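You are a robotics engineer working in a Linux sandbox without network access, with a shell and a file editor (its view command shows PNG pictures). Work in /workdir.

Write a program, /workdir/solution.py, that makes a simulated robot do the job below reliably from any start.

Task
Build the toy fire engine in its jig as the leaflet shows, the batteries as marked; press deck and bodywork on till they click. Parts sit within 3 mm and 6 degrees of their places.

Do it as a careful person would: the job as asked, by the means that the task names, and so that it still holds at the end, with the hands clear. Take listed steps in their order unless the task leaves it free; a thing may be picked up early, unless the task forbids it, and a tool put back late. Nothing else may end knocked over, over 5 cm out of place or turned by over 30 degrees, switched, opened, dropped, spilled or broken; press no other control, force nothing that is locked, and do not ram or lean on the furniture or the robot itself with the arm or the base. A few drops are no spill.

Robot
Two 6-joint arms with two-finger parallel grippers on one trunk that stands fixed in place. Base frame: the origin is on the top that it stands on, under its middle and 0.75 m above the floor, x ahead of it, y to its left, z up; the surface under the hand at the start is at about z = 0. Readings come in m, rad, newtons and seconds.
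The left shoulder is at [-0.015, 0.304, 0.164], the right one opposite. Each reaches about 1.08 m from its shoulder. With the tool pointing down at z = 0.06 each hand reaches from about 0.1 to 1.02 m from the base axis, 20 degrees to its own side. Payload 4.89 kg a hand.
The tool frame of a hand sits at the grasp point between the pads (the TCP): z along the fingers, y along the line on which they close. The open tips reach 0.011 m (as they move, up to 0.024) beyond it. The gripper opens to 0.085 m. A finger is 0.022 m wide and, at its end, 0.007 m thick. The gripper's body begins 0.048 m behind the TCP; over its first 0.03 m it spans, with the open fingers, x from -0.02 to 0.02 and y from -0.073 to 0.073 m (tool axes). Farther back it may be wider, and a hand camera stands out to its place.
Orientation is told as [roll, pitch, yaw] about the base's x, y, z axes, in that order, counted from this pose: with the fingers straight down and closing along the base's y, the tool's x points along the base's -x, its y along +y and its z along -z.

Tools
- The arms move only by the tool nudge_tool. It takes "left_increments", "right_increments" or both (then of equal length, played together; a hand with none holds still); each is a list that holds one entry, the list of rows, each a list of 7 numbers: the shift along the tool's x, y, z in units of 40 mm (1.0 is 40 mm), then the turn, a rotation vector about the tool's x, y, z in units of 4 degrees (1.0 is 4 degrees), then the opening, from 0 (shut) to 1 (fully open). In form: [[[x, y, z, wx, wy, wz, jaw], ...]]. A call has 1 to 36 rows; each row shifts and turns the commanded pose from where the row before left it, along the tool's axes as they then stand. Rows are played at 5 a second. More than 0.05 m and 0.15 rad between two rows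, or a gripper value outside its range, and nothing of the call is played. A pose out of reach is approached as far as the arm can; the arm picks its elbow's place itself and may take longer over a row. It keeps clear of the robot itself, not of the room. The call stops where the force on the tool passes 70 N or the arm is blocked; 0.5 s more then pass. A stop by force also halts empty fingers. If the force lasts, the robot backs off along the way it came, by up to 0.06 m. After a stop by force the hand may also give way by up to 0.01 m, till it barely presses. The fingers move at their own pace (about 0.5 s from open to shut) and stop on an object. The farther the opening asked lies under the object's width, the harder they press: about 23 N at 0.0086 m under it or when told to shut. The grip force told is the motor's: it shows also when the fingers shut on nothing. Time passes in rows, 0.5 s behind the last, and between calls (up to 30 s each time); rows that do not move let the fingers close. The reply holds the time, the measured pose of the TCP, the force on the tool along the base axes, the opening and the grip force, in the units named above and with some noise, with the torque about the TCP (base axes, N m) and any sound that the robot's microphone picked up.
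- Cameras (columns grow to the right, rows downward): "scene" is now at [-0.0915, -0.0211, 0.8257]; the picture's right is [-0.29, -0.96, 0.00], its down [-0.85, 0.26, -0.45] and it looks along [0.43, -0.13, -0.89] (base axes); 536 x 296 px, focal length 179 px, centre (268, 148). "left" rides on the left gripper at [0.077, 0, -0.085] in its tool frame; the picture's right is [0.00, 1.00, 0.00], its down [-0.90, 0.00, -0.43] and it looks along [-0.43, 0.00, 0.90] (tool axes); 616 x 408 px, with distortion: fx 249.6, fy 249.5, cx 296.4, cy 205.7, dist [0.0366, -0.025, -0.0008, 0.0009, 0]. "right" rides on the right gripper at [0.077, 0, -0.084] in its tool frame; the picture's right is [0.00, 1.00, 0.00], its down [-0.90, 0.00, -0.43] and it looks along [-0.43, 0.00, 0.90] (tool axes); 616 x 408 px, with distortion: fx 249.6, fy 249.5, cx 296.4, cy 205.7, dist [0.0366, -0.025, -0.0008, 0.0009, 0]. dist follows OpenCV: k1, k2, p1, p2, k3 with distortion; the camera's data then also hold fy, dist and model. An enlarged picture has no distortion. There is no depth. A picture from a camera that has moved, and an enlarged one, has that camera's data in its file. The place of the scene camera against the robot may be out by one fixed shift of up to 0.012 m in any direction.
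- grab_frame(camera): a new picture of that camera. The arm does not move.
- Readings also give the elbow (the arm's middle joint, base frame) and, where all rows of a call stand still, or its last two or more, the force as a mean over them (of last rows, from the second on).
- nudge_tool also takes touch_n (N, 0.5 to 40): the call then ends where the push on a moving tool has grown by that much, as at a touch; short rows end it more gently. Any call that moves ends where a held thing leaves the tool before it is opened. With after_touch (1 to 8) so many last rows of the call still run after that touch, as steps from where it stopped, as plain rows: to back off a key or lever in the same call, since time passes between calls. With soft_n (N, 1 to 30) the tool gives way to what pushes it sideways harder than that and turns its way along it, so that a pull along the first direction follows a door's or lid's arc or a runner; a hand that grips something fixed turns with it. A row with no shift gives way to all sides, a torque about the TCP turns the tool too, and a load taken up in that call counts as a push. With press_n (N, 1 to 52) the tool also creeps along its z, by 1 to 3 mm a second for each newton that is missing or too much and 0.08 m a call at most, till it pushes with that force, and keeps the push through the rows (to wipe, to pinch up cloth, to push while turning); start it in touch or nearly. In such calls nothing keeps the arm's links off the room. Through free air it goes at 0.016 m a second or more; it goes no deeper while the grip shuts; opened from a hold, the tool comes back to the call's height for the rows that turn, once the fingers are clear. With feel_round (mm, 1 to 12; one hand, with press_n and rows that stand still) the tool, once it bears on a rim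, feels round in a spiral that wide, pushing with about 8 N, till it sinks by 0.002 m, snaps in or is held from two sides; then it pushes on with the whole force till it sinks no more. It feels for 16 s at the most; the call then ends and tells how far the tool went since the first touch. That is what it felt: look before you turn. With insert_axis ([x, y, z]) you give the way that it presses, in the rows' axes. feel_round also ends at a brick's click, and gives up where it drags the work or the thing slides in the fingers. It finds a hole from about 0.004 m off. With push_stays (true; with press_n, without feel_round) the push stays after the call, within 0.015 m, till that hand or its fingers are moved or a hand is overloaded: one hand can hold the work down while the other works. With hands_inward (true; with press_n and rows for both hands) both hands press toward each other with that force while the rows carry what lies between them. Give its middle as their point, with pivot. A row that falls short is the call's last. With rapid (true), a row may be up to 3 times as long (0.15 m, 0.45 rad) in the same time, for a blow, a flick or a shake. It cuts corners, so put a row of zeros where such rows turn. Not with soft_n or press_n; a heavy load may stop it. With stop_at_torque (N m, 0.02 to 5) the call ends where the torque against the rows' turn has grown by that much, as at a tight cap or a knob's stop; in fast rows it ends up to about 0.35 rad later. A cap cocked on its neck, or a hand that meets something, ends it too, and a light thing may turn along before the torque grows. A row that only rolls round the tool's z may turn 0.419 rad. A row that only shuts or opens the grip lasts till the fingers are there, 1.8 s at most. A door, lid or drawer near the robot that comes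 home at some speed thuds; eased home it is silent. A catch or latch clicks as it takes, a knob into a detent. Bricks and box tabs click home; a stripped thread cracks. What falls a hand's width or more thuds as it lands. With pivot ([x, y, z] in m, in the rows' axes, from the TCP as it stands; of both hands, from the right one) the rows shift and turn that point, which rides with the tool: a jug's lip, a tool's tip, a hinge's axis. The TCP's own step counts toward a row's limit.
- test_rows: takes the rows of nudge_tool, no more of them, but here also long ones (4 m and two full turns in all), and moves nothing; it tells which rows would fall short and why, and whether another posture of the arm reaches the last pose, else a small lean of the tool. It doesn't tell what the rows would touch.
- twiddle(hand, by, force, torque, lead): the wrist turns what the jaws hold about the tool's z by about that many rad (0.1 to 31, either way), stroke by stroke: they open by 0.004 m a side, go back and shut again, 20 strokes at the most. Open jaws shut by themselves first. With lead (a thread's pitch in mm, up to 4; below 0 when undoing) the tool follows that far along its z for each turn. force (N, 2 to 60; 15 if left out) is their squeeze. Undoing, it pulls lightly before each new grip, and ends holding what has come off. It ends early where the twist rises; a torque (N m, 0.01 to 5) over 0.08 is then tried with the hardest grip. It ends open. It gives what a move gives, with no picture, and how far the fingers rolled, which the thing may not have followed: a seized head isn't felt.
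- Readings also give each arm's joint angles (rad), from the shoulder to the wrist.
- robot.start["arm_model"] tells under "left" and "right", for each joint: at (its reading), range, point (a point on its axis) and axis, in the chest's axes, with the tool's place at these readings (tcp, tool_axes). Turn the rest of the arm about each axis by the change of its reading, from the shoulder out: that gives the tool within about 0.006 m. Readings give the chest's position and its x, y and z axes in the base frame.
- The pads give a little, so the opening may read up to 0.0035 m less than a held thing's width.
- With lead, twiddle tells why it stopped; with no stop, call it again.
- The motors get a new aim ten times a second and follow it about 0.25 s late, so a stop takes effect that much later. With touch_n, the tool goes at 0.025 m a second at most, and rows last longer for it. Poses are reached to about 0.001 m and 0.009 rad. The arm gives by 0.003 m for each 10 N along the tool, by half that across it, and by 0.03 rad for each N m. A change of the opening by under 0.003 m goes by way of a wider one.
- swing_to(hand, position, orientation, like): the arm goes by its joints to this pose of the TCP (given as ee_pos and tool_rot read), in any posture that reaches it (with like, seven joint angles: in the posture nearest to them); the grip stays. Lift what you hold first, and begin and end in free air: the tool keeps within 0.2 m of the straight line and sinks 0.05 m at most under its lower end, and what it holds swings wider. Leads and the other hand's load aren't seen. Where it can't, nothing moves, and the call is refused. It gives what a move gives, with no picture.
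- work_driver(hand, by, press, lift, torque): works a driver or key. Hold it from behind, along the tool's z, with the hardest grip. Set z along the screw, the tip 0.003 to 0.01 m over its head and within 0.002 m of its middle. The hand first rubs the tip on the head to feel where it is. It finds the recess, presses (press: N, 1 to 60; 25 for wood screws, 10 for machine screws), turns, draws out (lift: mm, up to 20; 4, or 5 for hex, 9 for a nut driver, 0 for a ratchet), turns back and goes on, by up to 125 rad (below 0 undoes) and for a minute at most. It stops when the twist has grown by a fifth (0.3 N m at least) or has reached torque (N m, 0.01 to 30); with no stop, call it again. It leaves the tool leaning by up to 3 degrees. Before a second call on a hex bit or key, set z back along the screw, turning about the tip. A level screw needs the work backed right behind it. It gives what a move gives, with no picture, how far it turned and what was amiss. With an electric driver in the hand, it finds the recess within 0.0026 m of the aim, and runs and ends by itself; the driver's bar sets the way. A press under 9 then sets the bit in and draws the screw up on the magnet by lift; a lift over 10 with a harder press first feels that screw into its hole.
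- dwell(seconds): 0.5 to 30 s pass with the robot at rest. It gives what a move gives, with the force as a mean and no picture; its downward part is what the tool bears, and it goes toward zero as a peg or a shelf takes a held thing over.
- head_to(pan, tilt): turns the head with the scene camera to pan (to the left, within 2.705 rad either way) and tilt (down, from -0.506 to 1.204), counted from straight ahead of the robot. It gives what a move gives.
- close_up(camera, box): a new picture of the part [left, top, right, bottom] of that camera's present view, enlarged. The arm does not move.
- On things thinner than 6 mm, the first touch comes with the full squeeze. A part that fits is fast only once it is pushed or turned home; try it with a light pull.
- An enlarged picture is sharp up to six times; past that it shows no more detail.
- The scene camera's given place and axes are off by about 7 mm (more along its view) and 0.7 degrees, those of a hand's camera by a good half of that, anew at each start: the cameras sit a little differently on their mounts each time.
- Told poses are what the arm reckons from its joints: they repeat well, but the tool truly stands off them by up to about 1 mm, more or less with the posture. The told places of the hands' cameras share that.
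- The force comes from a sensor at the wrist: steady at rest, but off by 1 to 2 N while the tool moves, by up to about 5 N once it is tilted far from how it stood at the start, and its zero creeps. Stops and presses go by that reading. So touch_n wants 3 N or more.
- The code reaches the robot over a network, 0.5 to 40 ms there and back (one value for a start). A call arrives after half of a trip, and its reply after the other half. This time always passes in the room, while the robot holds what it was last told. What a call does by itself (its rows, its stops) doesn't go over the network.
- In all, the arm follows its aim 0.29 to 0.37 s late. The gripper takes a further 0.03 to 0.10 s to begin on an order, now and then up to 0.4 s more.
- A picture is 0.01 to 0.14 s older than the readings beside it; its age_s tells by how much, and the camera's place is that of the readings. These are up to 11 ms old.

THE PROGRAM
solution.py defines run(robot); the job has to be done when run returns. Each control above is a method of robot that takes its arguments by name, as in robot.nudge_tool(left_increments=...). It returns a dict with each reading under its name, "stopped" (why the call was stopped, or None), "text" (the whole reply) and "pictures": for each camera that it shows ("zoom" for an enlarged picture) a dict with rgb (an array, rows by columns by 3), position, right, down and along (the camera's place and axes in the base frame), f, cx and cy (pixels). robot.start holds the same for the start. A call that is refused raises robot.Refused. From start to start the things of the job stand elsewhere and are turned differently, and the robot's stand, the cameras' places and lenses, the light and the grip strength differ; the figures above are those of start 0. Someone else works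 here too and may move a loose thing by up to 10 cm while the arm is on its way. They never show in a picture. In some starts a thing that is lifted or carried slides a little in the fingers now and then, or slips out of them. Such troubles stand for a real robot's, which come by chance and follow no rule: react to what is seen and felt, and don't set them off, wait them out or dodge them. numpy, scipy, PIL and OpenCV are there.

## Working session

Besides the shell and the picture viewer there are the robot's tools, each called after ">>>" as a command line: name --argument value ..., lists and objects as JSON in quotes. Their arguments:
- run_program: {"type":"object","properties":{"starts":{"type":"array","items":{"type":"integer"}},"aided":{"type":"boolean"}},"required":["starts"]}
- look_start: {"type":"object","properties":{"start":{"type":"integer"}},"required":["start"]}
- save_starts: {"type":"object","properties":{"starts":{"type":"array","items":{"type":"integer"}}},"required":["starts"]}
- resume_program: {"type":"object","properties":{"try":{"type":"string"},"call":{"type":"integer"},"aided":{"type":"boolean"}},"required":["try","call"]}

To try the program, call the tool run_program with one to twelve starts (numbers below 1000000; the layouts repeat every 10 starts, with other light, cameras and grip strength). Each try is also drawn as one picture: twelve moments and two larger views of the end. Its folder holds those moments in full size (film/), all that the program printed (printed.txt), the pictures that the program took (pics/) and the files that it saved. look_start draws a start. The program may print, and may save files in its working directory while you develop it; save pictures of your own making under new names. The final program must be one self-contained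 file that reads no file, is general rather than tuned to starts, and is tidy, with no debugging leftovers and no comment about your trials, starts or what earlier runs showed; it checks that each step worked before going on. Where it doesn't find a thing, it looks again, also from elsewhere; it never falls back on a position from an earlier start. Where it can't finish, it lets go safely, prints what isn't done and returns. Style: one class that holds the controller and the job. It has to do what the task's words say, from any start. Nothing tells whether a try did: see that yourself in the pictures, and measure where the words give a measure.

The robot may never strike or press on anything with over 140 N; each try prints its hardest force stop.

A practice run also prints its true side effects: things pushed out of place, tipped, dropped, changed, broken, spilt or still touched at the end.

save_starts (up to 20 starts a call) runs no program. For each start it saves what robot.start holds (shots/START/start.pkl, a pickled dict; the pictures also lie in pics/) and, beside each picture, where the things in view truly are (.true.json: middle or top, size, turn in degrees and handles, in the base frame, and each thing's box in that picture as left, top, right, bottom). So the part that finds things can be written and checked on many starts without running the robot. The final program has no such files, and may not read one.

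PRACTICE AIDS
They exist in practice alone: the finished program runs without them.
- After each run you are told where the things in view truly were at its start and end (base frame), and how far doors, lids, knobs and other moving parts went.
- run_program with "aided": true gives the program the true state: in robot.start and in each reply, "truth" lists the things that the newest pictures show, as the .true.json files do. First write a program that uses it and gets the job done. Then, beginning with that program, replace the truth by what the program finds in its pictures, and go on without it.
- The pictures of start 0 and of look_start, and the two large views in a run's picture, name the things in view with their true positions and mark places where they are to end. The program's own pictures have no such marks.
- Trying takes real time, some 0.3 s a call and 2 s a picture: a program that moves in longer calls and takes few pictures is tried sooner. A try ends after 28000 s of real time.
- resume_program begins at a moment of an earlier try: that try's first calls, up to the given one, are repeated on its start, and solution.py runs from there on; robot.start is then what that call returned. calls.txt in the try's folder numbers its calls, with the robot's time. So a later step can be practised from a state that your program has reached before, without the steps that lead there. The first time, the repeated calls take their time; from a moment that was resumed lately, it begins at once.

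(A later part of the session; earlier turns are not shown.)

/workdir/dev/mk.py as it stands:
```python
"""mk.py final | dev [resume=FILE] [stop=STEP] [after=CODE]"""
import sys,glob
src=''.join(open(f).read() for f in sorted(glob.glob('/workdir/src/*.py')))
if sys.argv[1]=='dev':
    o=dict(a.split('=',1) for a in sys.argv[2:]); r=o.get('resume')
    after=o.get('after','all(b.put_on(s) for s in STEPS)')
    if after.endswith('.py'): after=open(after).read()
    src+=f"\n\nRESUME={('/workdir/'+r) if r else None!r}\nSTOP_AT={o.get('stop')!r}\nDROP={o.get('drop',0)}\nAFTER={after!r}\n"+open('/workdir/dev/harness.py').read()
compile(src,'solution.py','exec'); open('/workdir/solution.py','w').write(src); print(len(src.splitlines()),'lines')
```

```bash
cd /workdir; cat src/f_job.py
```

```text
def loose_part(kind, place, sure=False):
    """A part that is not yet put on. sure: its front is told from its back; barred lists the (hand, tool pose)
    with which it could not be taken."""
    return Record(kind=kind, pose=place, sure=sure, barred=[])


def fallen_over(part):
    return part.pose[2, 2] < .8


def take_of(plan):
    """The tool's pose at which a plan grips its part."""
    return plan.part.pose @ plan.alike @ plan.hold


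def sway_of(kind):
    """How far a long part may tip in the fingers (rad)."""
    return .2 * is_long(kind)


def sags_of(kind):
    """How far a part may come to hang below where it is meant to, by sliding and tipping in the fingers: at the
    worst, and where there is no room to allow for that."""
    tipped = sway_of(kind) * np.ptp(SHAPES[kind].corners[:, 0]) / 2
    return sorted({14 * MM + share * tipped for share in (1.5, .7, .25)}, reverse=True)


def load_of(plan):
    """The outline of a plan's part in the frame of the tool that holds it."""
    return moved(inv(plan.hold), SHAPES[plan.part.kind].outline)


# ---------------------------------------------------------------- the controller and the job

class FireEngineBuilder:
    """Finds the jig and the parts with the hand cameras and puts the parts on in the leaflet's order."""

    def __init__(self, robot):
        self.robot, self.now = robot, robot.start
        self.lens = robot.start.get('pictures')
        self.aim = {hand: self.tool(hand) for hand in SIDE}     # the pose asked for
        self.jaw = {hand: JAW for hand in SIDE}                 # the opening asked for (mm)
        self.snaps = self.pops = 0                              # joints heard to click home, and to come apart
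        self.clicked = set()                                    # the parts that have clicked under a push
        self.mount = {}                                         # each calibrated camera's error on its mount
        self.active = None                                      # the hand that is not parked
        self.jig = None
        self.jig_for = {}                                       # its pose as each arm has lately reckoned it
        self.built = {'jig': Record(kind='jig', pose=flat())}   # poses in the jig's frame
        self.loose = []                                         # parts on the bench, poses in the base frame
        self.fixed = shape((GREY, [block(530, 800, -1500, 1500, 0, 270)]))      # all else on the bench
        self.vacant = np.zeros(BENCH_CELLS, bool)               # the cells seen to be free of that
        self.bumps = []                                         # what the fingers met on their way to this part
        self.plus_forward = {}                                  # how the battery bays are marked
        self.step = STEPS[0]

    # ------------------------------------------------------------ moving

    def call(self, name, **arguments):
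        reply = getattr(self.robot, name)(**arguments)
        if 'left_ee_pos' in reply:
            self.now = reply
        heard = ' '.join(told for told in reply['text'].splitlines() if told.startswith('heard'))
        self.snaps += heard.count('snap')
        self.pops += heard.count('pop')
        return reply

    def tool(self, hand):
        roll, pitch, yaw = self.now[hand + '_tool_rot']
        return flat(*self.now[hand + '_ee_pos'], yaw) @ pose(turn=(0, pitch, 0)) @ pose(turn=(roll, 0, 0)) @ DOWN

    def width(self, hand):
        return self.now[hand + '_grip_width'] / MM

    def rows(self, hand, path):
        steps = [inv(a) @ b for a, b in zip([self.aim[hand], *path], path)]
        return [[*map(float, (*s[:3, 3] / .04, *turn_of(s) / np.radians(4))), self.jaw[hand] / JAW] for s in steps]

    def play(self, hand, path, still=0, **options):
        """Runs a path and then rests for so many rows; tells why it stopped short, or None."""
        rows, stopped = self.rows(hand, path + path[-1:] * still), None
        for first in range(0, len(rows), 36):
            stopped = stopped or self.call('nudge_tool', **{hand + '_increments': [rows[first:first + 36]]},
                                           **options)['stopped']
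        astray = norm((self.tool(hand) - path[-1])[:3, 3]) > (2 if still else 8) * MM
        self.aim[hand] = between(path[-1], self.tool(hand), 1 if stopped or astray else .35 * bool(still))
        return stopped

    def move(self, hand, goal, step=.03, **options):
        return self.play(hand, line(self.aim[hand], goal, step), **options)

    def set_jaw(self, hand, width):
        self.jaw[hand] = float(np.clip(width, 0, JAW))
        self.play(hand, [self.aim[hand]])

    def reaches(self, hand, path):
        """Asks the robot whether the arm can follow the path."""
        every = len(path) // 34 + 1
        try:
            reply = self.call('test_rows', **{hand + '_increments': [self.rows(hand, path[::-every][::-1])]})
        except self.robot.Refused:
            return True
        return not any('fall short' in key for key in reply)

    def travel(self, hand, goal, opening=JAW, still=2):
        """Takes the empty hand to a pose in free air, the other one parked; tells whether it got there. Where it
        meets something, it returns the way it came."""
        self.take_turn(hand)
        start = self.aim[hand]
        path = route(hand, start, goal, self.room(hand), max(opening, self.width(hand)))
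        if path is None or not self.reaches(hand, path):
            return False
        self.jaw[hand] = min(opening, JAW)
        stopped = self.play(hand, path, still)
        if stopped:
            back = [start, *path][np.argmin([norm(tool - self.aim[hand]) for tool in path])::-1]
            self.play(hand, line(self.aim[hand], back[0]) + back)
        return not stopped

    def take_turn(self, hand):
        """Gets the other hand out of the way."""
        idle = other(hand)
        start, goal = self.aim[idle], self.parking(idle)
        if norm(start[:3, 3] - goal[:3, 3]) > .02:
            room = self.bench() + arm_scene(hand, self.tool(hand), JAW, UPPER_ARM_ROOM)
            high = raised(start, max(goal[2, 3] - start[2, 3], 0))
            self.play(idle, route(idle, start, goal, room, JAW) or line(start, high) + swing(idle, high, goal, .33))
        self.active = hand

    def parking(self, hand):
        """Behind the bench, unless this step leaves the engine in the way of the shoulder as it turns."""
        if self.jig is None:
            return aside(hand, 1.2)
        engine = self.assembly() + [(SHAPES[self.step.kind], self.seat_of(self.step))]
        free = limbs_clear(hand, [aside(hand, bearing) for bearing in np.arange(.3, 2.4, .1)], engine)
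        return aside(hand, 2.4 if free else .35)

    def hands_for(self, point):
        """The hands, the one that suits this spot first."""
        return sorted(SIDE, key=lambda hand: abs(base_of(hand)[1] - point[1]) - .5 * (hand == self.active))

    # ------------------------------------------------------------ what stands where

    def assembly(self, jig=None):
        jig = self.jig if jig is None else jig
        return [] if jig is None else [(SHAPES[part.kind], jig @ part.pose) for part in self.built.values()]

    def things(self, without=None):
        return self.assembly() + [(SHAPES[part.kind], part.pose) for part in self.loose if part is not without]

    def bench(self, without=None):
        return [*self.things(without), *self.bumps, *[(body, flat()) for body in (self.fixed, WALL, MAST)],
                *[(FOOT_ROOM, pose(base_of(hand))) for hand in SIDE]]

    def room(self, hand, without=None):
        """All that this hand has to keep clear of."""
        return self.bench(without) + arm_scene(other(hand), self.parking(other(hand)), JAW, UPPER_ARM_ROOM)

    def zone(self):
        """The cells of the bench that belong to this job."""
        near = True if self.jig is None else np.abs(BENCH[..., 1] - self.jig[1, 3]) < .62
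        return (BENCH[..., 0] < .64) & near

    def lying(self, kind):
        return [part for part in self.loose if part.kind == kind]

    def missing(self, kind):
        """How many parts of a kind are neither put on nor known to lie somewhere."""
        return sum(step.kind == kind and step.name not in self.built for step in STEPS) - len(self.lying(kind))

    def forget(self, part):
        self.loose = [rest for rest in self.loose if rest is not part]

    def seat_of(self, step, jig=None):
        turn = PI * (step.kind == 'battery' and not self.plus_forward.get(step.name))
        return (self.jig if jig is None else jig) @ self.built[step.on].pose @ step.seat @ flat(yaw=turn)

    def at_turn(self, step):
        """A copy of the builder that sees the bench as it will be when this step comes."""
        later, index = copy(self), STEPS.index(step)
        later.built, later.step = dict(self.built), step
        for earlier in STEPS[:index]:
            later.built.setdefault(earlier.name, Record(kind=earlier.kind, pose=later.seat_of(earlier, flat())))
        later.loose = [part for part in self.loose if any(part.kind == rest.kind for rest in STEPS[index:])]
        return later

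    # ------------------------------------------------------------ looking

    def frame(self, hand):
        """A whole picture of the hand's camera, sorted by hues."""
        picture = self.call('grab_frame', camera=hand)['pictures'][hand]
        robot = [link for arm in SIDE for link in arm_scene(arm, self.tool(arm), self.width(arm))] + [(MAST, flat())]
        return sorted_by_hues(as_view(picture, self.mount.get(hand, flat()), robot))

    def close_up(self, hand, points, border=25 * MM):
        """An enlarged picture of these points and what is round them."""
        whole = self.lens[hand]
        size, mount = np.array(whole['rgb'].shape[1::-1]), self.mount.get(hand, flat())
        lens = Record(camera=self.tool(hand) @ CAMERA @ mount, f=whole['f'], centre=(whole['cx'], whole['cy']))
        pixels = np.clip(project(lens, points), 0, size)
        margin = border * lens.f / norm(points.mean(0) - lens.camera[:3, 3])
        half = size / 2 * np.clip(((np.ptp(pixels, axis=0) + 2 * margin) / size).max(), 1 / 6, .98)
        middle = np.clip((pixels.min(0) + pixels.max(0)) / 2, half, size - half)
        picture = self.call('close_up', camera=hand, box=[*map(float, (*middle - half, *middle + half))])
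        view = as_view(picture['pictures']['zoom'], mount, [(gripper(round(self.width(hand))), self.tool(hand))])
        view.hand = hand
        return view

    def take_stand(self, hand, goal):
        """Takes the open hand to a viewpoint if it has room there; tells whether it got there."""
        return (arm_allows(hand, [goal], JAW + 20)
                and gap(moved(goal, gripper(JAW).outline), self.room(hand), WELL_CLEAR) >= WELL_CLEAR
                and (self.jig is None or self.calibrate(hand)) and self.travel(hand, goal))

    def overlook(self, x, y, height=.47):
        """A picture from above a spot, by the hand at work if it can get there; [] if neither can."""
        for hand, slant in itertools.product(self.hands_for((x, y)), (0, .3, -.3, -.6)):
            toward = np.arctan2(y - base_of(hand)[1], x - base_of(hand)[0])
            if self.take_stand(hand, viewpoint((x, y, 0), height, 0, slant, toward)):
                return [self.frame(hand)]
        return []

    def look_round(self, points, count):
        """Enlarged pictures of these points from up to so many sides."""
        middle, views, sides = (points.min(0) + points.max(0)) / 2, [], []
        distance = max(.2, .9 * np.ptp(points, axis=0).max())
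        for hand in self.hands_for(middle):
            goals = [(toward, far, viewpoint(middle, distance + far, yaw_of(self.aim[hand]) + turn, .4, toward))
                     for far in (0, .08, .2) for turn in (0, 1.5, -1.5, PI) for toward in np.arange(8) * PI / 4]
            while goals and len(views) < count:
                goals.sort(key=lambda entry: -norm(entry[2] - self.aim[hand]) - 20 * entry[1])
                toward, _, goal = goals.pop()
                if all(abs(wrap(toward - side)) > 1.5 for side in sides) and self.take_stand(hand, goal):
                    views.append(self.close_up(hand, points))
                    sides.append(toward)
            if len(views) > 1:
                break
        return views

    def identify(self, views, kind, count):
        """The poses of up to count things of a kind that lie as they were laid out, besides the known ones."""
        body, known, zone = SHAPES[kind], self.things(), self.zone()
        hints = [(score * share_in_sight(view, body, place), place, view) for view in views
                 for score, place in candidates(view, kind, known, zone)]
        tried, found, chosen = [], [], []
        for score, place, view in sorted(hints, key=lambda hint: -hint[0]):
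            if len(tried) < 2 + 3 * count and sum(norm(place[:2, 3] - xy) < .025 for xy in tried) < 2:
                tried.append(place[:2, 3])
                place, quality = recognise(view, kind, place, known)
                found.append((score + 2 * quality, quality, place))
        for _, quality, place in sorted(found, key=lambda entry: -entry[0]):
            if quality > .3 and all(norm(place[:2, 3] - taken[:2, 3]) > .022 for taken in chosen):
                chosen.append(place)
        return chosen[:count]

    def search_for(self, kind, views, hints=()):
        """Finds one more part of a kind, however it lies, or near one of these poses; tells whether it did."""
        body, known = SHAPES[kind], self.things()
        tall = [(Record(solids=[solid for solid in self.fixed.solids if solid.corners[:, 2].max() > .1]), flat())]
        views = [masked(view, tall) for view in views]
        zone = self.zone() & (mat_in(views) | footprint(known)) & ~footprint(tall)
        guesses = [*locate(views, kind, known, zone), *hints]
        guesses = [settle(views, kind, place, known, (3, 2, 1)) for place in guesses]
        guesses += [(place, 1.) for place in self.identify(views, kind, 1)]
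        guesses = [place for place, _ in sorted(guesses, key=lambda guess: -guess[1])]
        for _ in range(2):
            if not guesses:
                break
            spot = middle_of(body, guesses[0])
            here = [norm(middle_of(body, place) - spot) < .04 for place in guesses]
            self.loose.append(loose_part(kind, guesses[0]))
            close = self.look_round(moved(guesses[0], body.corners), 3)
            self.loose.pop()
            closer = locate([sorted_by_hues(view) for view in close], kind, known, norm(BENCH - spot[:2], axis=2) < .04)
            place, quality = best_fit(close, kind, [*itertools.compress(guesses, here), *closer], known)
            if quality > .3:
                self.loose.append(loose_part(kind, tidied(kind, place), sure=True))
                return True
            guesses = [place for place, tried in zip(guesses, here) if not tried]
        return False

    def find_jig(self):
        for y in (-.3, .2, -.7, -.05, .5, -.5):
            for place in self.identify(self.overlook(.33, y), 'jig', 2):
                self.jig = place
                if self.calibrate(min(SIDE, key=lambda hand: norm(base_of(hand) - place[:3, 3]))):
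                    return True
                self.jig = None
        return False

    def calibrate(self, hand):
        """Finds the camera's error on its mount from the jig, seen from several sides; the first hand also fixes
        the jig's place and tells its front from its back."""
        if hand in self.mount:
            return True
        body, middle, first = joined(self.assembly(flat())), self.jig[:3, 3], not self.mount
        toward, seen, lead = np.arctan2(*(middle - base_of(hand))[1::-1]), [], 0
        for shift, yaw, lean in ((.1, 0, 0), (-.1, 0, 0), (0, 0, .45), (0, 1.45, 0), (0, -1.45, 0)):
            goals = [viewpoint(middle + (0, shift, 0), distance, yaw, slant + lean, toward)
                     for distance, slant in ((.28, 0), (.3, -.25), (.3, .3), (.36, .55), (.45, .75), (.55, .85))]
            if not any(arm_allows(hand, [goal], JAW) and self.travel(hand, goal, still=3) for goal in goals):
                continue
            view = self.close_up(hand, moved(self.jig, body.corners))
            fits = [fit([view], body, search(view, body, self.jig @ flat(yaw=turn), (.018, .018, 0, 0, 0, .04)),
                        (.01, .01, .01, .02, .02, .03), pixels=(2, 1, .5)) for turn in (0, PI)[:1 + first]]
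            place, quality = fits[0]
            if quality > (.42 if first else .33) and abs(place[2, 3]) < 25 * MM:
                seen.append((view.told, inv(view.told) @ place))
                lead += quality - fits[-1][1]
                self.jig = flat(*place[:2, 3], 0, yaw_of(place)) if first else self.jig
            elif first and not seen and lean:
                return False
        if len(seen) < 2:
            return False
        self.mount[hand], jig = solve_mount(seen, self.jig, .1 if first else .002)
        self.jig_for[hand] = jig @ flat(yaw=PI * (lead < 0))
        self.jig = self.jig_for[hand] if first else self.jig
        return True

    def sweep(self, x, shift):
        """Pictures of the whole bench from above."""
        ys = self.jig[1, 3] + shift + np.linspace(-.48, .48, 5)
        return [view for y in (ys if self.active == 'right' else ys[::-1]) for view in self.overlook(x, y)]

    def survey(self):
        """Finds all parts that are still to be put on, and what else stands on the bench."""
        self.loose, self.bumps, views = [], [], []
        for x, shift in ((.38, 0), (.25, .08)):
            views += self.sweep(x, shift)
            for kind in filter(self.missing, list(LOOKS)[1:]):
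                self.loose += [loose_part(kind, place) for place in self.identify(views, kind, self.missing(kind))]
            self.fixed, self.vacant = fixtures(views, self.things(), self.zone())
            if not any(map(self.missing, LOOKS)):
                return
        for kind in LOOKS:
            all(self.search_for(kind, views) for _ in range(self.missing(kind)))
        self.fixed, self.vacant = fixtures(views, self.things(), self.zone())

    def find_again(self, part):
        """Looks for a part round where it was last, and then all over the bench."""
        self.forget(part)
        x, y, _ = middle_of(SHAPES[part.kind], part.pose)
        views = [view for dx, dy in ((0, -.1), (-.09, 0), (0, .1)) for view in self.overlook(x + dx, y + dy, .38)]
        if (views and self.search_for(part.kind, views, [part.pose])
                or self.search_for(part.kind, views + self.sweep(.33, 0))):
            if norm((self.loose[-1].pose - part.pose)[:3, 3]) < 3 * MM:
                self.loose[-1].barred = part.barred
            else:
                self.bumps = []

    # ------------------------------------------------------------ planning

    def takes(self, part, choice):
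        """Those of these grips with which an arm reaches the part as it lies."""
        top, found = moved(part.pose, SHAPES[part.kind].corners)[:, 2].max(), []
        for hand, (alike, cost), grip in itertools.product(SIDE, ALIKE.get(part.kind, [(flat(), 0)]), choice):
            take = part.pose @ alike @ grip.hold
            if (take[2, 2] > -.32 or abs(take[2, 1]) > .75 or not above_mat(take, grip.width)
                    or any(hand == used and norm(take - tool) < .1 for used, tool in part.barred)):
                continue
            rise = max(.07, top + .025) - moved(take, gripper(round(grip.width)).corners)[:, 2].min()
            if arm_allows(hand, [take, backed(take, rise)]):
                cost += (grip.cost + 1.5 * (hand != self.active) + 1.5 * (hand not in self.mount)
                         + 2 * (1 + take[2, 2]) + 8 * take[2, 1] ** 2)
                found += [Record(part=part, hand=hand, alike=alike, hold=grip.hold, width=grip.width, rise=rise,
                                 opening=grip.width + spare, cost=cost + extra, room=None, lie=flat())
                          for spare, extra in ((16, 0), (7, .6))]
        return found

    def plan(self, takes, goal, entry):
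        """The best of these grips for taking the part to the goal, or None."""
        choice, best, dead_ends = [], None, []
        for plan in takes:
            put = goal @ plan.lie @ plan.hold
            tools = np.array([take_of(plan), put, raised(put, entry + .03)])
            if plan.room != 0 and arm_allows(plan.hand, tools):
                arm = posture(plan.hand, tools)
                choice.append((plan.cost + .15 * abs(arm.roll[0] - arm.roll[1]) + .1 * np.abs(arm.roll[:2]).sum()
                               + 10 * max(arm.span.max() - .72, 0) + 20 * max(.19 - arm.span.min(), 0)
                               + 4 * (1 + put[2, 2]) ** 2, plan))
        for cost, plan in sorted(choice, key=lambda entry: entry[0]):
            if best and cost >= best.cost:
                break
            if (plan.hand, id(plan.hold), id(plan.alike)) in dead_ends:
                continue
            plan.room = self.pick_room(plan) if plan.room is None else plan.room
            cost += (6 * MM - plan.room) / (3 * MM)
            if plan.room and not (best and cost >= best.cost):
                whole = Record(**dict(vars(plan), cost=cost, goal=goal @ plan.lie, entry=entry))
                path = self.fits_goal(whole) and self.carry_path(whole, take_of(plan))
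                if path:
                    whole.cost += max(WELL_CLEAR - shoulder_gap(plan.hand, path, load_of(plan)), 0) / (3 * MM)
                    best = best if best and best.cost <= whole.cost else whole
                else:
                    dead_ends.append((plan.hand, id(plan.hold), id(plan.alike)))
        return best

    def pick_room(self, plan):
        """The least room that the hand has while it comes down on the part and shuts; 0 where it is too little."""
        take, room = take_of(plan), self.room(plan.hand, plan.part)
        tools = [take, backed(take, plan.rise)]
        if (not all(arm_allows(plan.hand, tools, width) for width in (plan.opening, plan.width))
                or not limbs_clear(plan.hand, tools, room)
                or shaft_gap(take, plan.opening, .03, [(SHAPES[plan.part.kind], plan.part.pose)]) < 2 * MM):
            return 0
        least = min(shaft_gap(take, plan.opening, plan.rise, room), shaft_gap(take, plan.width, .03, room))
        return least if least > 1.2 * MM else 0

    def fits_goal(self, plan):
        """Whether the hand has room to bring the part down to its goal and to let go."""
        put, room, opening = plan.goal @ plan.hold, self.room(plan.hand, plan.part), plan.width + RELEASE
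        return (arm_allows(plan.hand, [put], opening) and limbs_clear(plan.hand, [put], room)
                and shaft_gap(raised(put, SHORT), opening, plan.entry + .03, room) > .4 * MM)

    def carry_path(self, plan, start):
        """The way of the held part from this pose of the tool to above its goal, or None."""
        among = self.room(plan.hand, plan.part), plan.width, load_of(plan)
        out = way_out(plan.hand, start, *among)
        for sag in sags_of(plan.part.kind):
            path = route(plan.hand, out[-1], raised(plan.goal @ plan.hold, plan.entry + sag), *among, sag)
            if path:
                return out[1:] + path
        return None

    def direct_plan(self, part):
        """The best way of the part to its place in the present step, or None."""
        choice = [grip for grip in GRIPS[part.kind] if grip.lean <= 30 and not fallen_over(part)]
        return self.plan(self.takes(part, choice), self.seat_of(self.step), self.step.entry)

    def free_spots(self, part):
        """Poses on bare mat with room all round for the part, those that suit the arm nearest to the jig first."""
        free = self.vacant & self.zone() & (np.abs(BENCH[..., 0] - .28) < .22) & ~footprint(self.bench(part))
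        room = cv2.distanceTransform(free.astype(np.uint8), cv2.DIST_L2, 3) * CELL
        base, grid = min(map(base_of, SIDE), key=lambda base: norm(base - self.jig[:3, 3])), BENCH[::8, ::8]
        grid, spots = grid[free[::8, ::8]], []
        for yaw in np.arange(12) * PI / 6:
            outline = moved(flat(yaw=yaw), SHAPES[part.kind].outline[::3])[:, :2]
            least = at_cells(room, grid[:, None] + outline).min(1)
            spots += [(4 * max(abs(norm(xy - base[:2]) - .38) - .07, 0) + norm(xy - part.pose[:2, 3])
                       + .05 * abs(wrap(yaw - yaw_of(part.pose))) + 20 * max(.03 - margin, 0), flat(*xy, 0, yaw))
                      for xy, margin in zip(grid, least) if margin > .012]
        return [spot for _, spot in sorted(spots, key=lambda entry: entry[0])]

    def relay_plan(self, part, step):
        """A way to set the part down on a spot from which it can go straight to its place in that step, or None.
        One that has fallen over is set down upright, or else so that it tips back toward that."""
        kind, later, tried = part.kind, self.at_turn(step), []
        takes = self.takes(part, PINCHES[kind] + ([] if fallen_over(part) else GRIPS[kind] + SPARE_GRIPS[kind]))
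        for plan in takes:
            plan.lie = least_tilt(SHAPES[kind], plan.hold, plan.width)
            plan.cost += np.inf if plan.lie is None else 12 * norm(turn_of(plan.lie))
        takes = sorted((plan for plan in takes if plan.lie is not None), key=lambda plan: plan.cost)
        takes = list(itertools.islice(filter(self.pick_room, takes), 80))
        later.forget(part)
        for spot in self.free_spots(part) if takes else ():
            if len(tried) < 40 and all(norm((spot - old)[:2, 3]) > .07 or norm(spot - old) > 1.2 for old in tried):
                tried.append(spot)
                plan = later.direct_plan(loose_part(kind, spot)) and self.plan(takes, spot, 0)
                if plan:
                    return plan
        return None
```

```bash
cd /workdir; cat src/g_do.py
```

```text
    # ------------------------------------------------------------ handling

    def look_at(self, hand, part):
        """Measures a loose part and its near neighbours closely; tells whether it is where it was thought to be."""
        view = self.close_up(hand, moved(part.pose, SHAPES[part.kind].corners))
        place, quality = recognise_moved(view, part.kind, part.pose, self.things(part), not part.sure)
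        if quality < .3:
            return False
        part.pose, part.sure = place, True
        for near in self.loose:
            if near is not part and share_in_sight(view, SHAPES[near.kind], near.pose) > .6:
                place, quality = recognise(view, near.kind, near.pose, self.things(near), 4 * MM, False)
                near.pose = place if quality > .45 else near.pose
        return True

    def holds(self, plan):
        return abs(self.width(plan.hand) - plan.width) < 4.5 and self.now[plan.hand + '_grasp_force'] > 5

    def let_go(self, plan, height):
        self.set_jaw(plan.hand, plan.width + RELEASE)
        self.move(plan.hand, backed(self.aim[plan.hand], height), still=1)

    def grasp(self, plan):
        """Comes down on the part from above it and shuts the fingers; tells whether they hold it."""
        hand, take = plan.hand, take_of(plan)
        top = moved(plan.part.pose, SHAPES[plan.part.kind].corners)[:, 2].max()
        tips = moved(take, gripper(round(plan.opening)).corners)[:, 2].min()
        near = backed(take, plan.rise - .01)
        above = line(self.aim[hand], near) + line(near, backed(take, top + .01 - tips))
        if not self.reaches(hand, above + [take]):
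            return False
        if self.play(hand, above) or self.move(hand, take, touch_n=4, still=1):
            self.bumps.append((under_tips(plan.opening), self.tool(hand)))
        else:
            if plan.part.kind != 'axle':        # a brush of the pads would set it rolling
                self.set_jaw(hand, plan.width + 3)
            self.set_jaw(hand, plan.width - 10)
            if self.holds(plan):
                off, stays_turned = inv(take) @ self.tool(hand), plan.part.kind == 'turntable'
                plan.hold = plan.hold @ pose(off[:3, 3] * (1, 0, 1), turn_of(off) * (0, 1, stays_turned))
                self.bumps = []
                return True
            self.set_jaw(hand, plan.opening)
        self.move(hand, near)
        return False

    def pick(self, plan):
        """Takes hold of the plan's part; False where that failed or has to be planned anew."""
        hand, part, expected = plan.hand, plan.part, take_of(plan)
        if not (self.calibrate(hand) and self.travel(hand, backed(expected, plan.rise), plan.opening)):
            part.barred.append((hand, expected))
            return False
        seen = self.look_at(hand, part)
        as_planned = seen and norm(turn_of(inv(expected) @ take_of(plan))) < .3 and self.pick_room(plan)
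        if as_planned and self.grasp(plan):
            return True
        part.barred.append((hand, take_of(plan) if as_planned else expected))
        if not seen or len(part.barred) % 3 == 0:
            self.find_again(part)
        return False

    def lost(self, plan):
        """Tells whether the part has left the fingers, and then finds it again."""
        if self.holds(plan):
            return False
        plan.part.pose = self.tool(plan.hand) @ inv(plan.hold)
        self.move(plan.hand, raised(self.aim[plan.hand], .04))
        self.find_again(plan.part)
        return True

    def carry(self, plan):
        """Takes the held part to above its goal; tells whether it is still in the hand there."""
        path = self.carry_path(plan, self.aim[plan.hand])
        if not (path and self.reaches(plan.hand, path + [plan.goal @ plan.hold])):
            plan.part.barred.append((plan.hand, take_of(plan)))
            self.let_go(plan, plan.rise)
            return False
        stopped = self.play(plan.hand, path, still=2)
        if self.lost(plan):
            return False
        if stopped:
            self.put_back(plan)
        return not stopped

    def set_down(self, plan, place):
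        """Lowers the held part, which is above this pose, till it stands, and lets it go; False if it fell first."""
        self.move(plan.hand, raised(place @ plan.hold, -6 * MM), touch_n=4, step=.002)
        if self.lost(plan):
            return False
        self.let_go(plan, plan.rise)
        plan.part.pose = place
        return True

    def put_back(self, plan):
        """Returns the held part to where it was taken and measures it afresh, to be gripped otherwise."""
        hand, place = plan.hand, plan.part.pose @ plan.alike
        place = shifted(place, off_feet(moved(place, SHAPES[plan.part.kind].outline)))
        plan.part.barred.append((hand, take_of(plan)))
        start, goal = self.aim[hand], raised(place @ plan.hold, sags_of(plan.part.kind)[0])
        a, b = raised(start, .04), raised(goal, .1)
        self.play(hand, self.carry_path(Record(**dict(vars(plan), goal=place, entry=0)), start)
                  or line(start, a) + swing(hand, a, b, .3) + line(b, goal))
        if not self.lost(plan) and self.set_down(plan, place):
            self.find_again(plan.part)

    def engine_in(self, view, others):
        """The jig's pose as this view shows it, and in what it leaves open as the hand's last views did."""
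        lately = self.jig_for.get(view.hand, self.jig)
        jig, quality = fit([view], joined(self.assembly(flat())), lately, (1.5 * MM, 1.5 * MM, .3 * MM, 0, 0, .005),
                           others)
        if quality < .25:
            return lately
        self.jig_for[view.hand] = flat(*(lately + .35 * (jig - lately))[:2, 3], 0, yaw_of(self.jig))
        return jig

    def line_up(self, plan):
        """Measures the held part and the engine in one picture, and allows for it where the part has shifted or
        slid in the fingers; gives the tool's pose at which the part sits, or None where the picture is unclear."""
        body, tool, others = SHAPES[plan.part.kind], self.tool(plan.hand), self.assembly()
        disc = plan.part.kind == 'turntable'            # it may creep round and upward between the pads
        run = 16 * MM * (plan.part.kind == 'axle')      # it may roll a little as they shut
        held, sway, roll = tool @ inv(plan.hold), sway_of(plan.part.kind), .35 * disc
        pads = inv(held) @ flat(*moved(tool, (0, 0, (fingertip(plan.width) - PAD) * MM)), yaw_of(tool))
        view = self.close_up(plan.hand, np.concatenate([moved(place, body.corners) for place in (held, plan.goal)]))
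        level, quality = fit([view], body, held, (1.5 * MM, .3 * MM, 0, 0, .01, 0), others, pads)
        starts = [search(view, body, held @ pads @ pose(turn=(0, pitch, 0)) @ inv(pads),
                         (run, 0, 12 * MM, 0, sway / 3, roll), others, pads) for pitch in {-.7 * sway, 0, .7 * sway}]
        spread = (.3 * MM + run / 8, .3 * MM, 4 * MM, .005, sway / 8, .005 + roll / 8)
        slid, better = ranked([fit([view], body, start, spread, others, pads) for start in starts], [view], body,
                              others)[0]
        sunk = (middle_of(body, held) - middle_of(body, slid))[2]
        if better > max(quality + .03, .3) and misplaced(body, held, slid) > 2 * MM and (sunk > -MM or disc):
            held = raised(slid, min(sunk, 0))
        elif quality > .25:
            held = held if disc else between(held, level, np.clip(norm((level - held)[:3, 3]) / MM - .8, 0, 1))
        else:
            return None
        plan.hold = inv(held) @ tool
        return self.seat_of(self.step, self.engine_in(view, [(body, held)])) @ plan.hold

    def push(self, hand, step, aim):
        """Pushes the step's part down to this pose of the tool, harder each time, till it clicks or, where it has
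        no catch, is there; gives how far above that pose the tool ends. A part with a catch is crept up on, and
        spared hard pushes once it has clicked, since those undo the joint beneath it."""
        before = self.snaps
        self.move(hand, raised(aim, 6 * MM), touch_n=5, step=.002)
        for force in (3, 5, 7, 11, 17, 26) if step.click else (5, 10):
            self.move(hand, raised(aim, -(2 + force / 2) * MM), touch_n=force, step=.0005 if step.click else .002)
            proud = self.tool(hand)[2, 3] - aim[2, 3]
            if self.snaps > before:
                self.clicked.add(step.name)
                break
            if (force >= 7 and (step.name in self.clicked or abs(proud) > 3 * MM)) if step.click else proud < 2 * MM:
                break
        return proud

    def ease_on(self, hand, step, aim):
        """Like push, but ends short of the click: clicking in the grip, the ladder would tug the turntable off."""
        for force in (3, 6):
            self.move(hand, raised(aim, 2 * MM), touch_n=force, step=.001, still=1)
        return self.tool(hand)[2, 3] - aim[2, 3] - MM

    def set_in(self, plan):
        """Lowers the held part into its place, lined up anew for each attempt; tells whether it went all the way."""
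        hand, step, before, above = plan.hand, self.step, self.snaps, self.aim[plan.hand]
        lower = self.ease_on if step.kind == 'ladder' else self.push
        enough = max(2.5 * MM, step.entry / 3 * (not step.click))
        for shift in ((0, 0), (0, 0), (1.3, 0), (-1.3, 0), (0, 1.3), (0, -1.3), (2.6, 0), (-2.6, 0)):
            put = self.line_up(plan)
            if put is None or not self.holds(plan):
                break
            aim = shifted(put, self.jig[:3, :2] @ shift * MM)
            self.move(hand, raised(aim, step.entry + 3 * MM), still=1, touch_n=6)
            if lower(hand, step, aim) < enough or self.snaps > before or not self.holds(plan):
                return True
            self.move(hand, raised(aim, step.entry + 5 * MM), touch_n=12)
            self.move(hand, above, still=2)
        return False

    def not_fast(self):
        """How many of the joints that should have clicked by now have not, or have come apart again."""
        return sum(step.click for step in STEPS[:STEPS.index(self.step) + 1]) - self.snaps + self.pops

    def press(self, step, seat, top):
        """Presses with the fingertips on one top of a part; tells whether that is down at its full depth."""
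        x, y, z, opening = top
        spots = [(grip.cost + .3 * norm(seat @ grip.hold - self.aim[hand]) + 2 * (hand != self.active), hand,
                  seat @ grip.hold) for grip in grips(opening, z, (x,), (y,), (0, 90), 30) for hand in SIDE]
        for _, hand, spot in sorted(spots, key=lambda entry: entry[0]):
            if (arm_allows(hand, [spot], opening) and limbs_clear(hand, [spot], self.room(hand))
                    and shaft_gap(raised(spot, 3 * MM), opening, .04, self.room(hand)) > MM
                    and self.travel(hand, backed(spot, .05), opening)):
                spot = self.jig_for.get(hand, self.jig) @ inv(self.jig) @ spot
                self.move(hand, backed(spot, 15 * MM), touch_n=5)
                proud = self.push(hand, step, spot)
                self.move(hand, backed(spot, .05), still=1)
                return -3 * MM < proud < 1.5 * MM
        return False

    def check(self, part):
        """Measures from two sides how the step's part sits; gives its pose in the jig, or None where it seems amiss."""
        body, seat = SHAPES[part.kind], part.pose
        views = self.look_round(moved(seat, body.corners), 2)
        for view in views:
            view.camera = self.jig @ inv(self.engine_in(view, [(body, seat)])) @ view.camera
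        spin = 0 if part.kind == 'axle' else .05
        found = [fit(views, body, start, (3 * MM, 3 * MM, 3 * MM, .05, spin, .05), self.assembly(),
                     pose(middle_of(body, flat()))) for start in (seat, *rungs_off(part.kind, seat))]
        place, quality = ranked(found, views, body, self.assembly())[0]
        if quality < .27 or misplaced(body, seat, place) > 3.5 * MM:
            return None
        error = inv(seat) @ place
        return inv(self.jig) @ seat @ flat(*.7 * error[:2, 3], 0, .7 * yaw_of(error))

    def read_marks(self):
        """Reads which end of each battery bay bears the plus; tells whether that was clear."""
        chassis = self.jig @ self.built['chassis'].pose
        bays = moved(chassis, block(BAY_X - 28, BAY_X + 28, -26, 26, 0, 16) * MM)
        for hand, slant, turn in itertools.product(self.hands_for(bays[0]), (0, .25, -.25, .5), (0, 1.5, -1.5)):
            toward = np.arctan2(*(bays.mean(0) - base_of(hand))[1::-1])
            if not self.take_stand(hand, viewpoint(bays.mean(0), .2, yaw_of(self.aim[hand]) + turn, slant, toward)):
                continue
            view = self.close_up(hand, bays, 15 * MM)
            place, _ = fit([view], SHAPES['chassis'], chassis, (2 * MM, 2 * MM, MM, 0, 0, .01), self.assembly()[:1])

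            def upright_bar(x, y):
                """How bright it is where a plus has its second bar."""
                pixels = project(view, moved(place, np.array([[(x, y - 3, FLOOR), (x, y + 3, FLOOR)]]) * MM))
                return sampled(view.tone, pixels)[..., 0].mean()

            lead = {name: upright_bar(BAY_X + MARK_X, y) - upright_bar(BAY_X - MARK_X, y)
                    for name, y in (('left battery', BAY_Y), ('right battery', -BAY_Y))}
            if min(map(abs, lead.values())) > .2:
                self.plus_forward = {name: value > 0 for name, value in lead.items()}
                return True
        return False

    # ------------------------------------------------------------ the job

    def relay(self, part):
        """Moves a part to a spot from which it can be put on; tells whether there was a way to try."""
        step = next(step for step in STEPS if step.kind == part.kind and step.name not in self.built)
        plan = self.relay_plan(part, step)
        if plan and self.pick(plan) and self.carry(plan):
            part.barred = []
            if self.set_down(plan, plan.goal) and plan.lie[2, 2] < .999:
                self.find_again(part)
        return plan is not None

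    def make_room(self, part):
        """Moves well away a loose part that hems this one in; tells whether there was one to try."""
        outline = moved(part.pose, SHAPES[part.kind].outline)
        near = [(gap(outline, [(SHAPES[rest.kind], rest.pose)], .05), rest) for rest in self.loose if rest is not part]
        taken = footprint([(SHAPES[part.kind], part.pose)])
        self.vacant = self.vacant & (cv2.distanceTransform(np.uint8(~taken), cv2.DIST_L2, 3) * CELL > .07)
        return any(self.relay(rest) for apart, rest in sorted(near, key=lambda entry: entry[0]) if apart < .05)

    def prepare(self):
        """Lays out anew, while the jig is empty, the parts that could not go straight to their places."""
        for step in {step.kind: step for step in STEPS[::-1]}.values():
            for _ in range(4):
                later = self.at_turn(step)
                if not any(self.relay(part) for part in self.lying(step.kind) if not later.direct_plan(part)):
                    break

    def fit_in(self, plan):
        """Takes a part to its place and leaves it there; tells whether it got so far."""
        if not (self.pick(plan) and self.carry(plan)):
            return False
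        done = self.set_in(plan)
        if done:
            self.let_go(plan, plan.entry + .035)
        elif not self.lost(plan):
            self.put_back(plan)
        return done

    def finish(self, part):
        """Makes sure that a part left at its place sits there and, where it should, has clicked home."""
        step = self.step
        part.pose = self.seat_of(step)
        place = self.check(part)
        seen = place is not None and (step.name in self.clicked or not step.click)
        heard = step.click and self.not_fast() <= 0
        if not (seen or heard or all(self.press(step, part.pose, top) for top in TOPS[step.kind])):
            self.find_again(part)
            return False
        self.forget(part)
        self.built[step.name] = Record(kind=step.kind, pose=self.seat_of(step, flat()) if place is None else place)
        self.secure()
        return True

    def put_on(self, step):
        """Does one step of the leaflet; tells whether it worked."""
        self.step, surveys = step, 0
        if step.kind == 'battery' and not self.plus_forward and not self.read_marks():
            return False
        for _ in range(14):
            fallen_in = [part for part in self.lying(step.kind) for alike, _ in ALIKE.get(step.kind, [(flat(), 0)])
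                         if misplaced(SHAPES[step.kind], part.pose @ alike, self.seat_of(step)) < 4 * MM]
            if fallen_in and self.finish(fallen_in[0]):
                return True
            parts = self.lying(step.kind)
            plan = min(filter(None, map(self.direct_plan, parts)), key=lambda plan: plan.cost, default=None)
            if plan:
                if self.fit_in(plan) and self.finish(plan.part):
                    return True
            elif not (any(map(self.relay, parts)) or any(map(self.make_room, parts))):
                surveys += 1
                if surveys > 2:
                    break
                self.survey()
        return False

    def secure(self):
        """While a joint is not fast, presses on each part with a catch in turn: only a push on the part itself
        clicks it home."""
        for step in [step for step in STEPS[::-1] if step.click and step.name in self.built] * 2:
            top = REELS_TOP if step.kind == 'deck' and 'tank' in self.built else TOPS[step.kind][0]
            if self.not_fast() > 0:
                self.press(step, self.jig @ self.built[step.name].pose, top)

    def withdraw(self):
        """Sets down what the hand at work may still hold, and takes it up and away from the engine."""
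        hand = self.active
        if hand and self.width(hand) > 3 and self.now[hand + '_grasp_force'] > 5:
            self.move(hand, raised(self.aim[hand], -self.aim[hand][2, 3]), step=.005, touch_n=4)
            self.set_jaw(hand, self.width(hand) + RELEASE)
            self.move(hand, backed(self.aim[hand], .08))
        if hand and not self.travel(hand, aside(hand, .35)):
            self.move(hand, raised(self.aim[hand], .1), touch_n=10)

    def build(self):
        try:
            if self.find_jig():
                self.survey()
                self.prepare()
                all(map(self.put_on, STEPS))
        except self.robot.Refused as refusal:
            print('The robot refused:', refusal)
        self.withdraw()
        left = [step.name for step in STEPS if step.name not in self.built]
        if left:
            print('Not put on:', ', '.join(left))
        else:
            print('Not all parts have clicked home.' if self.not_fast() > 0 else 'The fire engine is built.')


def run(robot):
    FireEngineBuilder(robot).build()
```

```bash
cd /workdir; export OMP_NUM_THREADS=1 OPENBLAS_NUM_THREADS=1; python dev/mk.py final && cp solution.py final_v3.py && wc -l solution.py && awk 'length>120' solution.py | wc -l && python -m pyflakes solution.py 2>&1 | head; python -c "import ast;t=ast.parse(open('solution.py').read());print([n.name for n in t.body if isinstance(n,ast.ClassDef)])"; grep -n -E "open\(|pickle|truth|print\(" solution.py; sed -n 1,40p solution.py
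```

```text
1960 lines
1960 solution.py
0
python3.13: No module named pyflakes
['FireEngineBuilder']
576:def footprint(scene):
1410:        zone = self.zone() & (mat_in(views) | footprint(known)) & ~footprint(tall)
1581:        free = self.vacant & self.zone() & (np.abs(BENCH[..., 0] - .28) < .22) & ~footprint(self.bench(part))
1865:        taken = footprint([(SHAPES[part.kind], part.pose)])
1950:            print('The robot refused:', refusal)
1954:            print('Not put on:', ', '.join(left))
1956:            print('Not all parts have clicked home.' if self.not_fast() > 0 else 'The fire engine is built.')
import itertools
from copy import copy
from functools import lru_cache
from types import SimpleNamespace as Record

import cv2
import numpy as np
from numpy.linalg import inv, norm
from scipy.optimize import least_squares
from scipy.spatial import ConvexHull
from scipy.spatial.transform import Rotation

MM = 1e-3
PI = np.pi
QUARTER = np.array([[0, 1], [-1, 0]])


# ---------------------------------------------------------------- poses (4 x 4 matrices)

def pose(xyz=(0, 0, 0), turn=(0, 0, 0)):
    m = np.eye(4)
    m[:3, :3] = cv2.Rodrigues(np.array(turn, float))[0]
    m[:3, 3] = xyz
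    return m


def twist(six):
    return pose(six[:3], six[3:])


def flat(x=0., y=0., z=0., yaw=0.):
    return pose((x, y, z), (0, 0, yaw))


def moved(m, points):
    return np.asarray(points) @ m[:3, :3].T + m[:3, 3]


def turn_of(m):
    return cv2.Rodrigues(np.ascontiguousarray(m[:3, :3]))[0].ravel()
```

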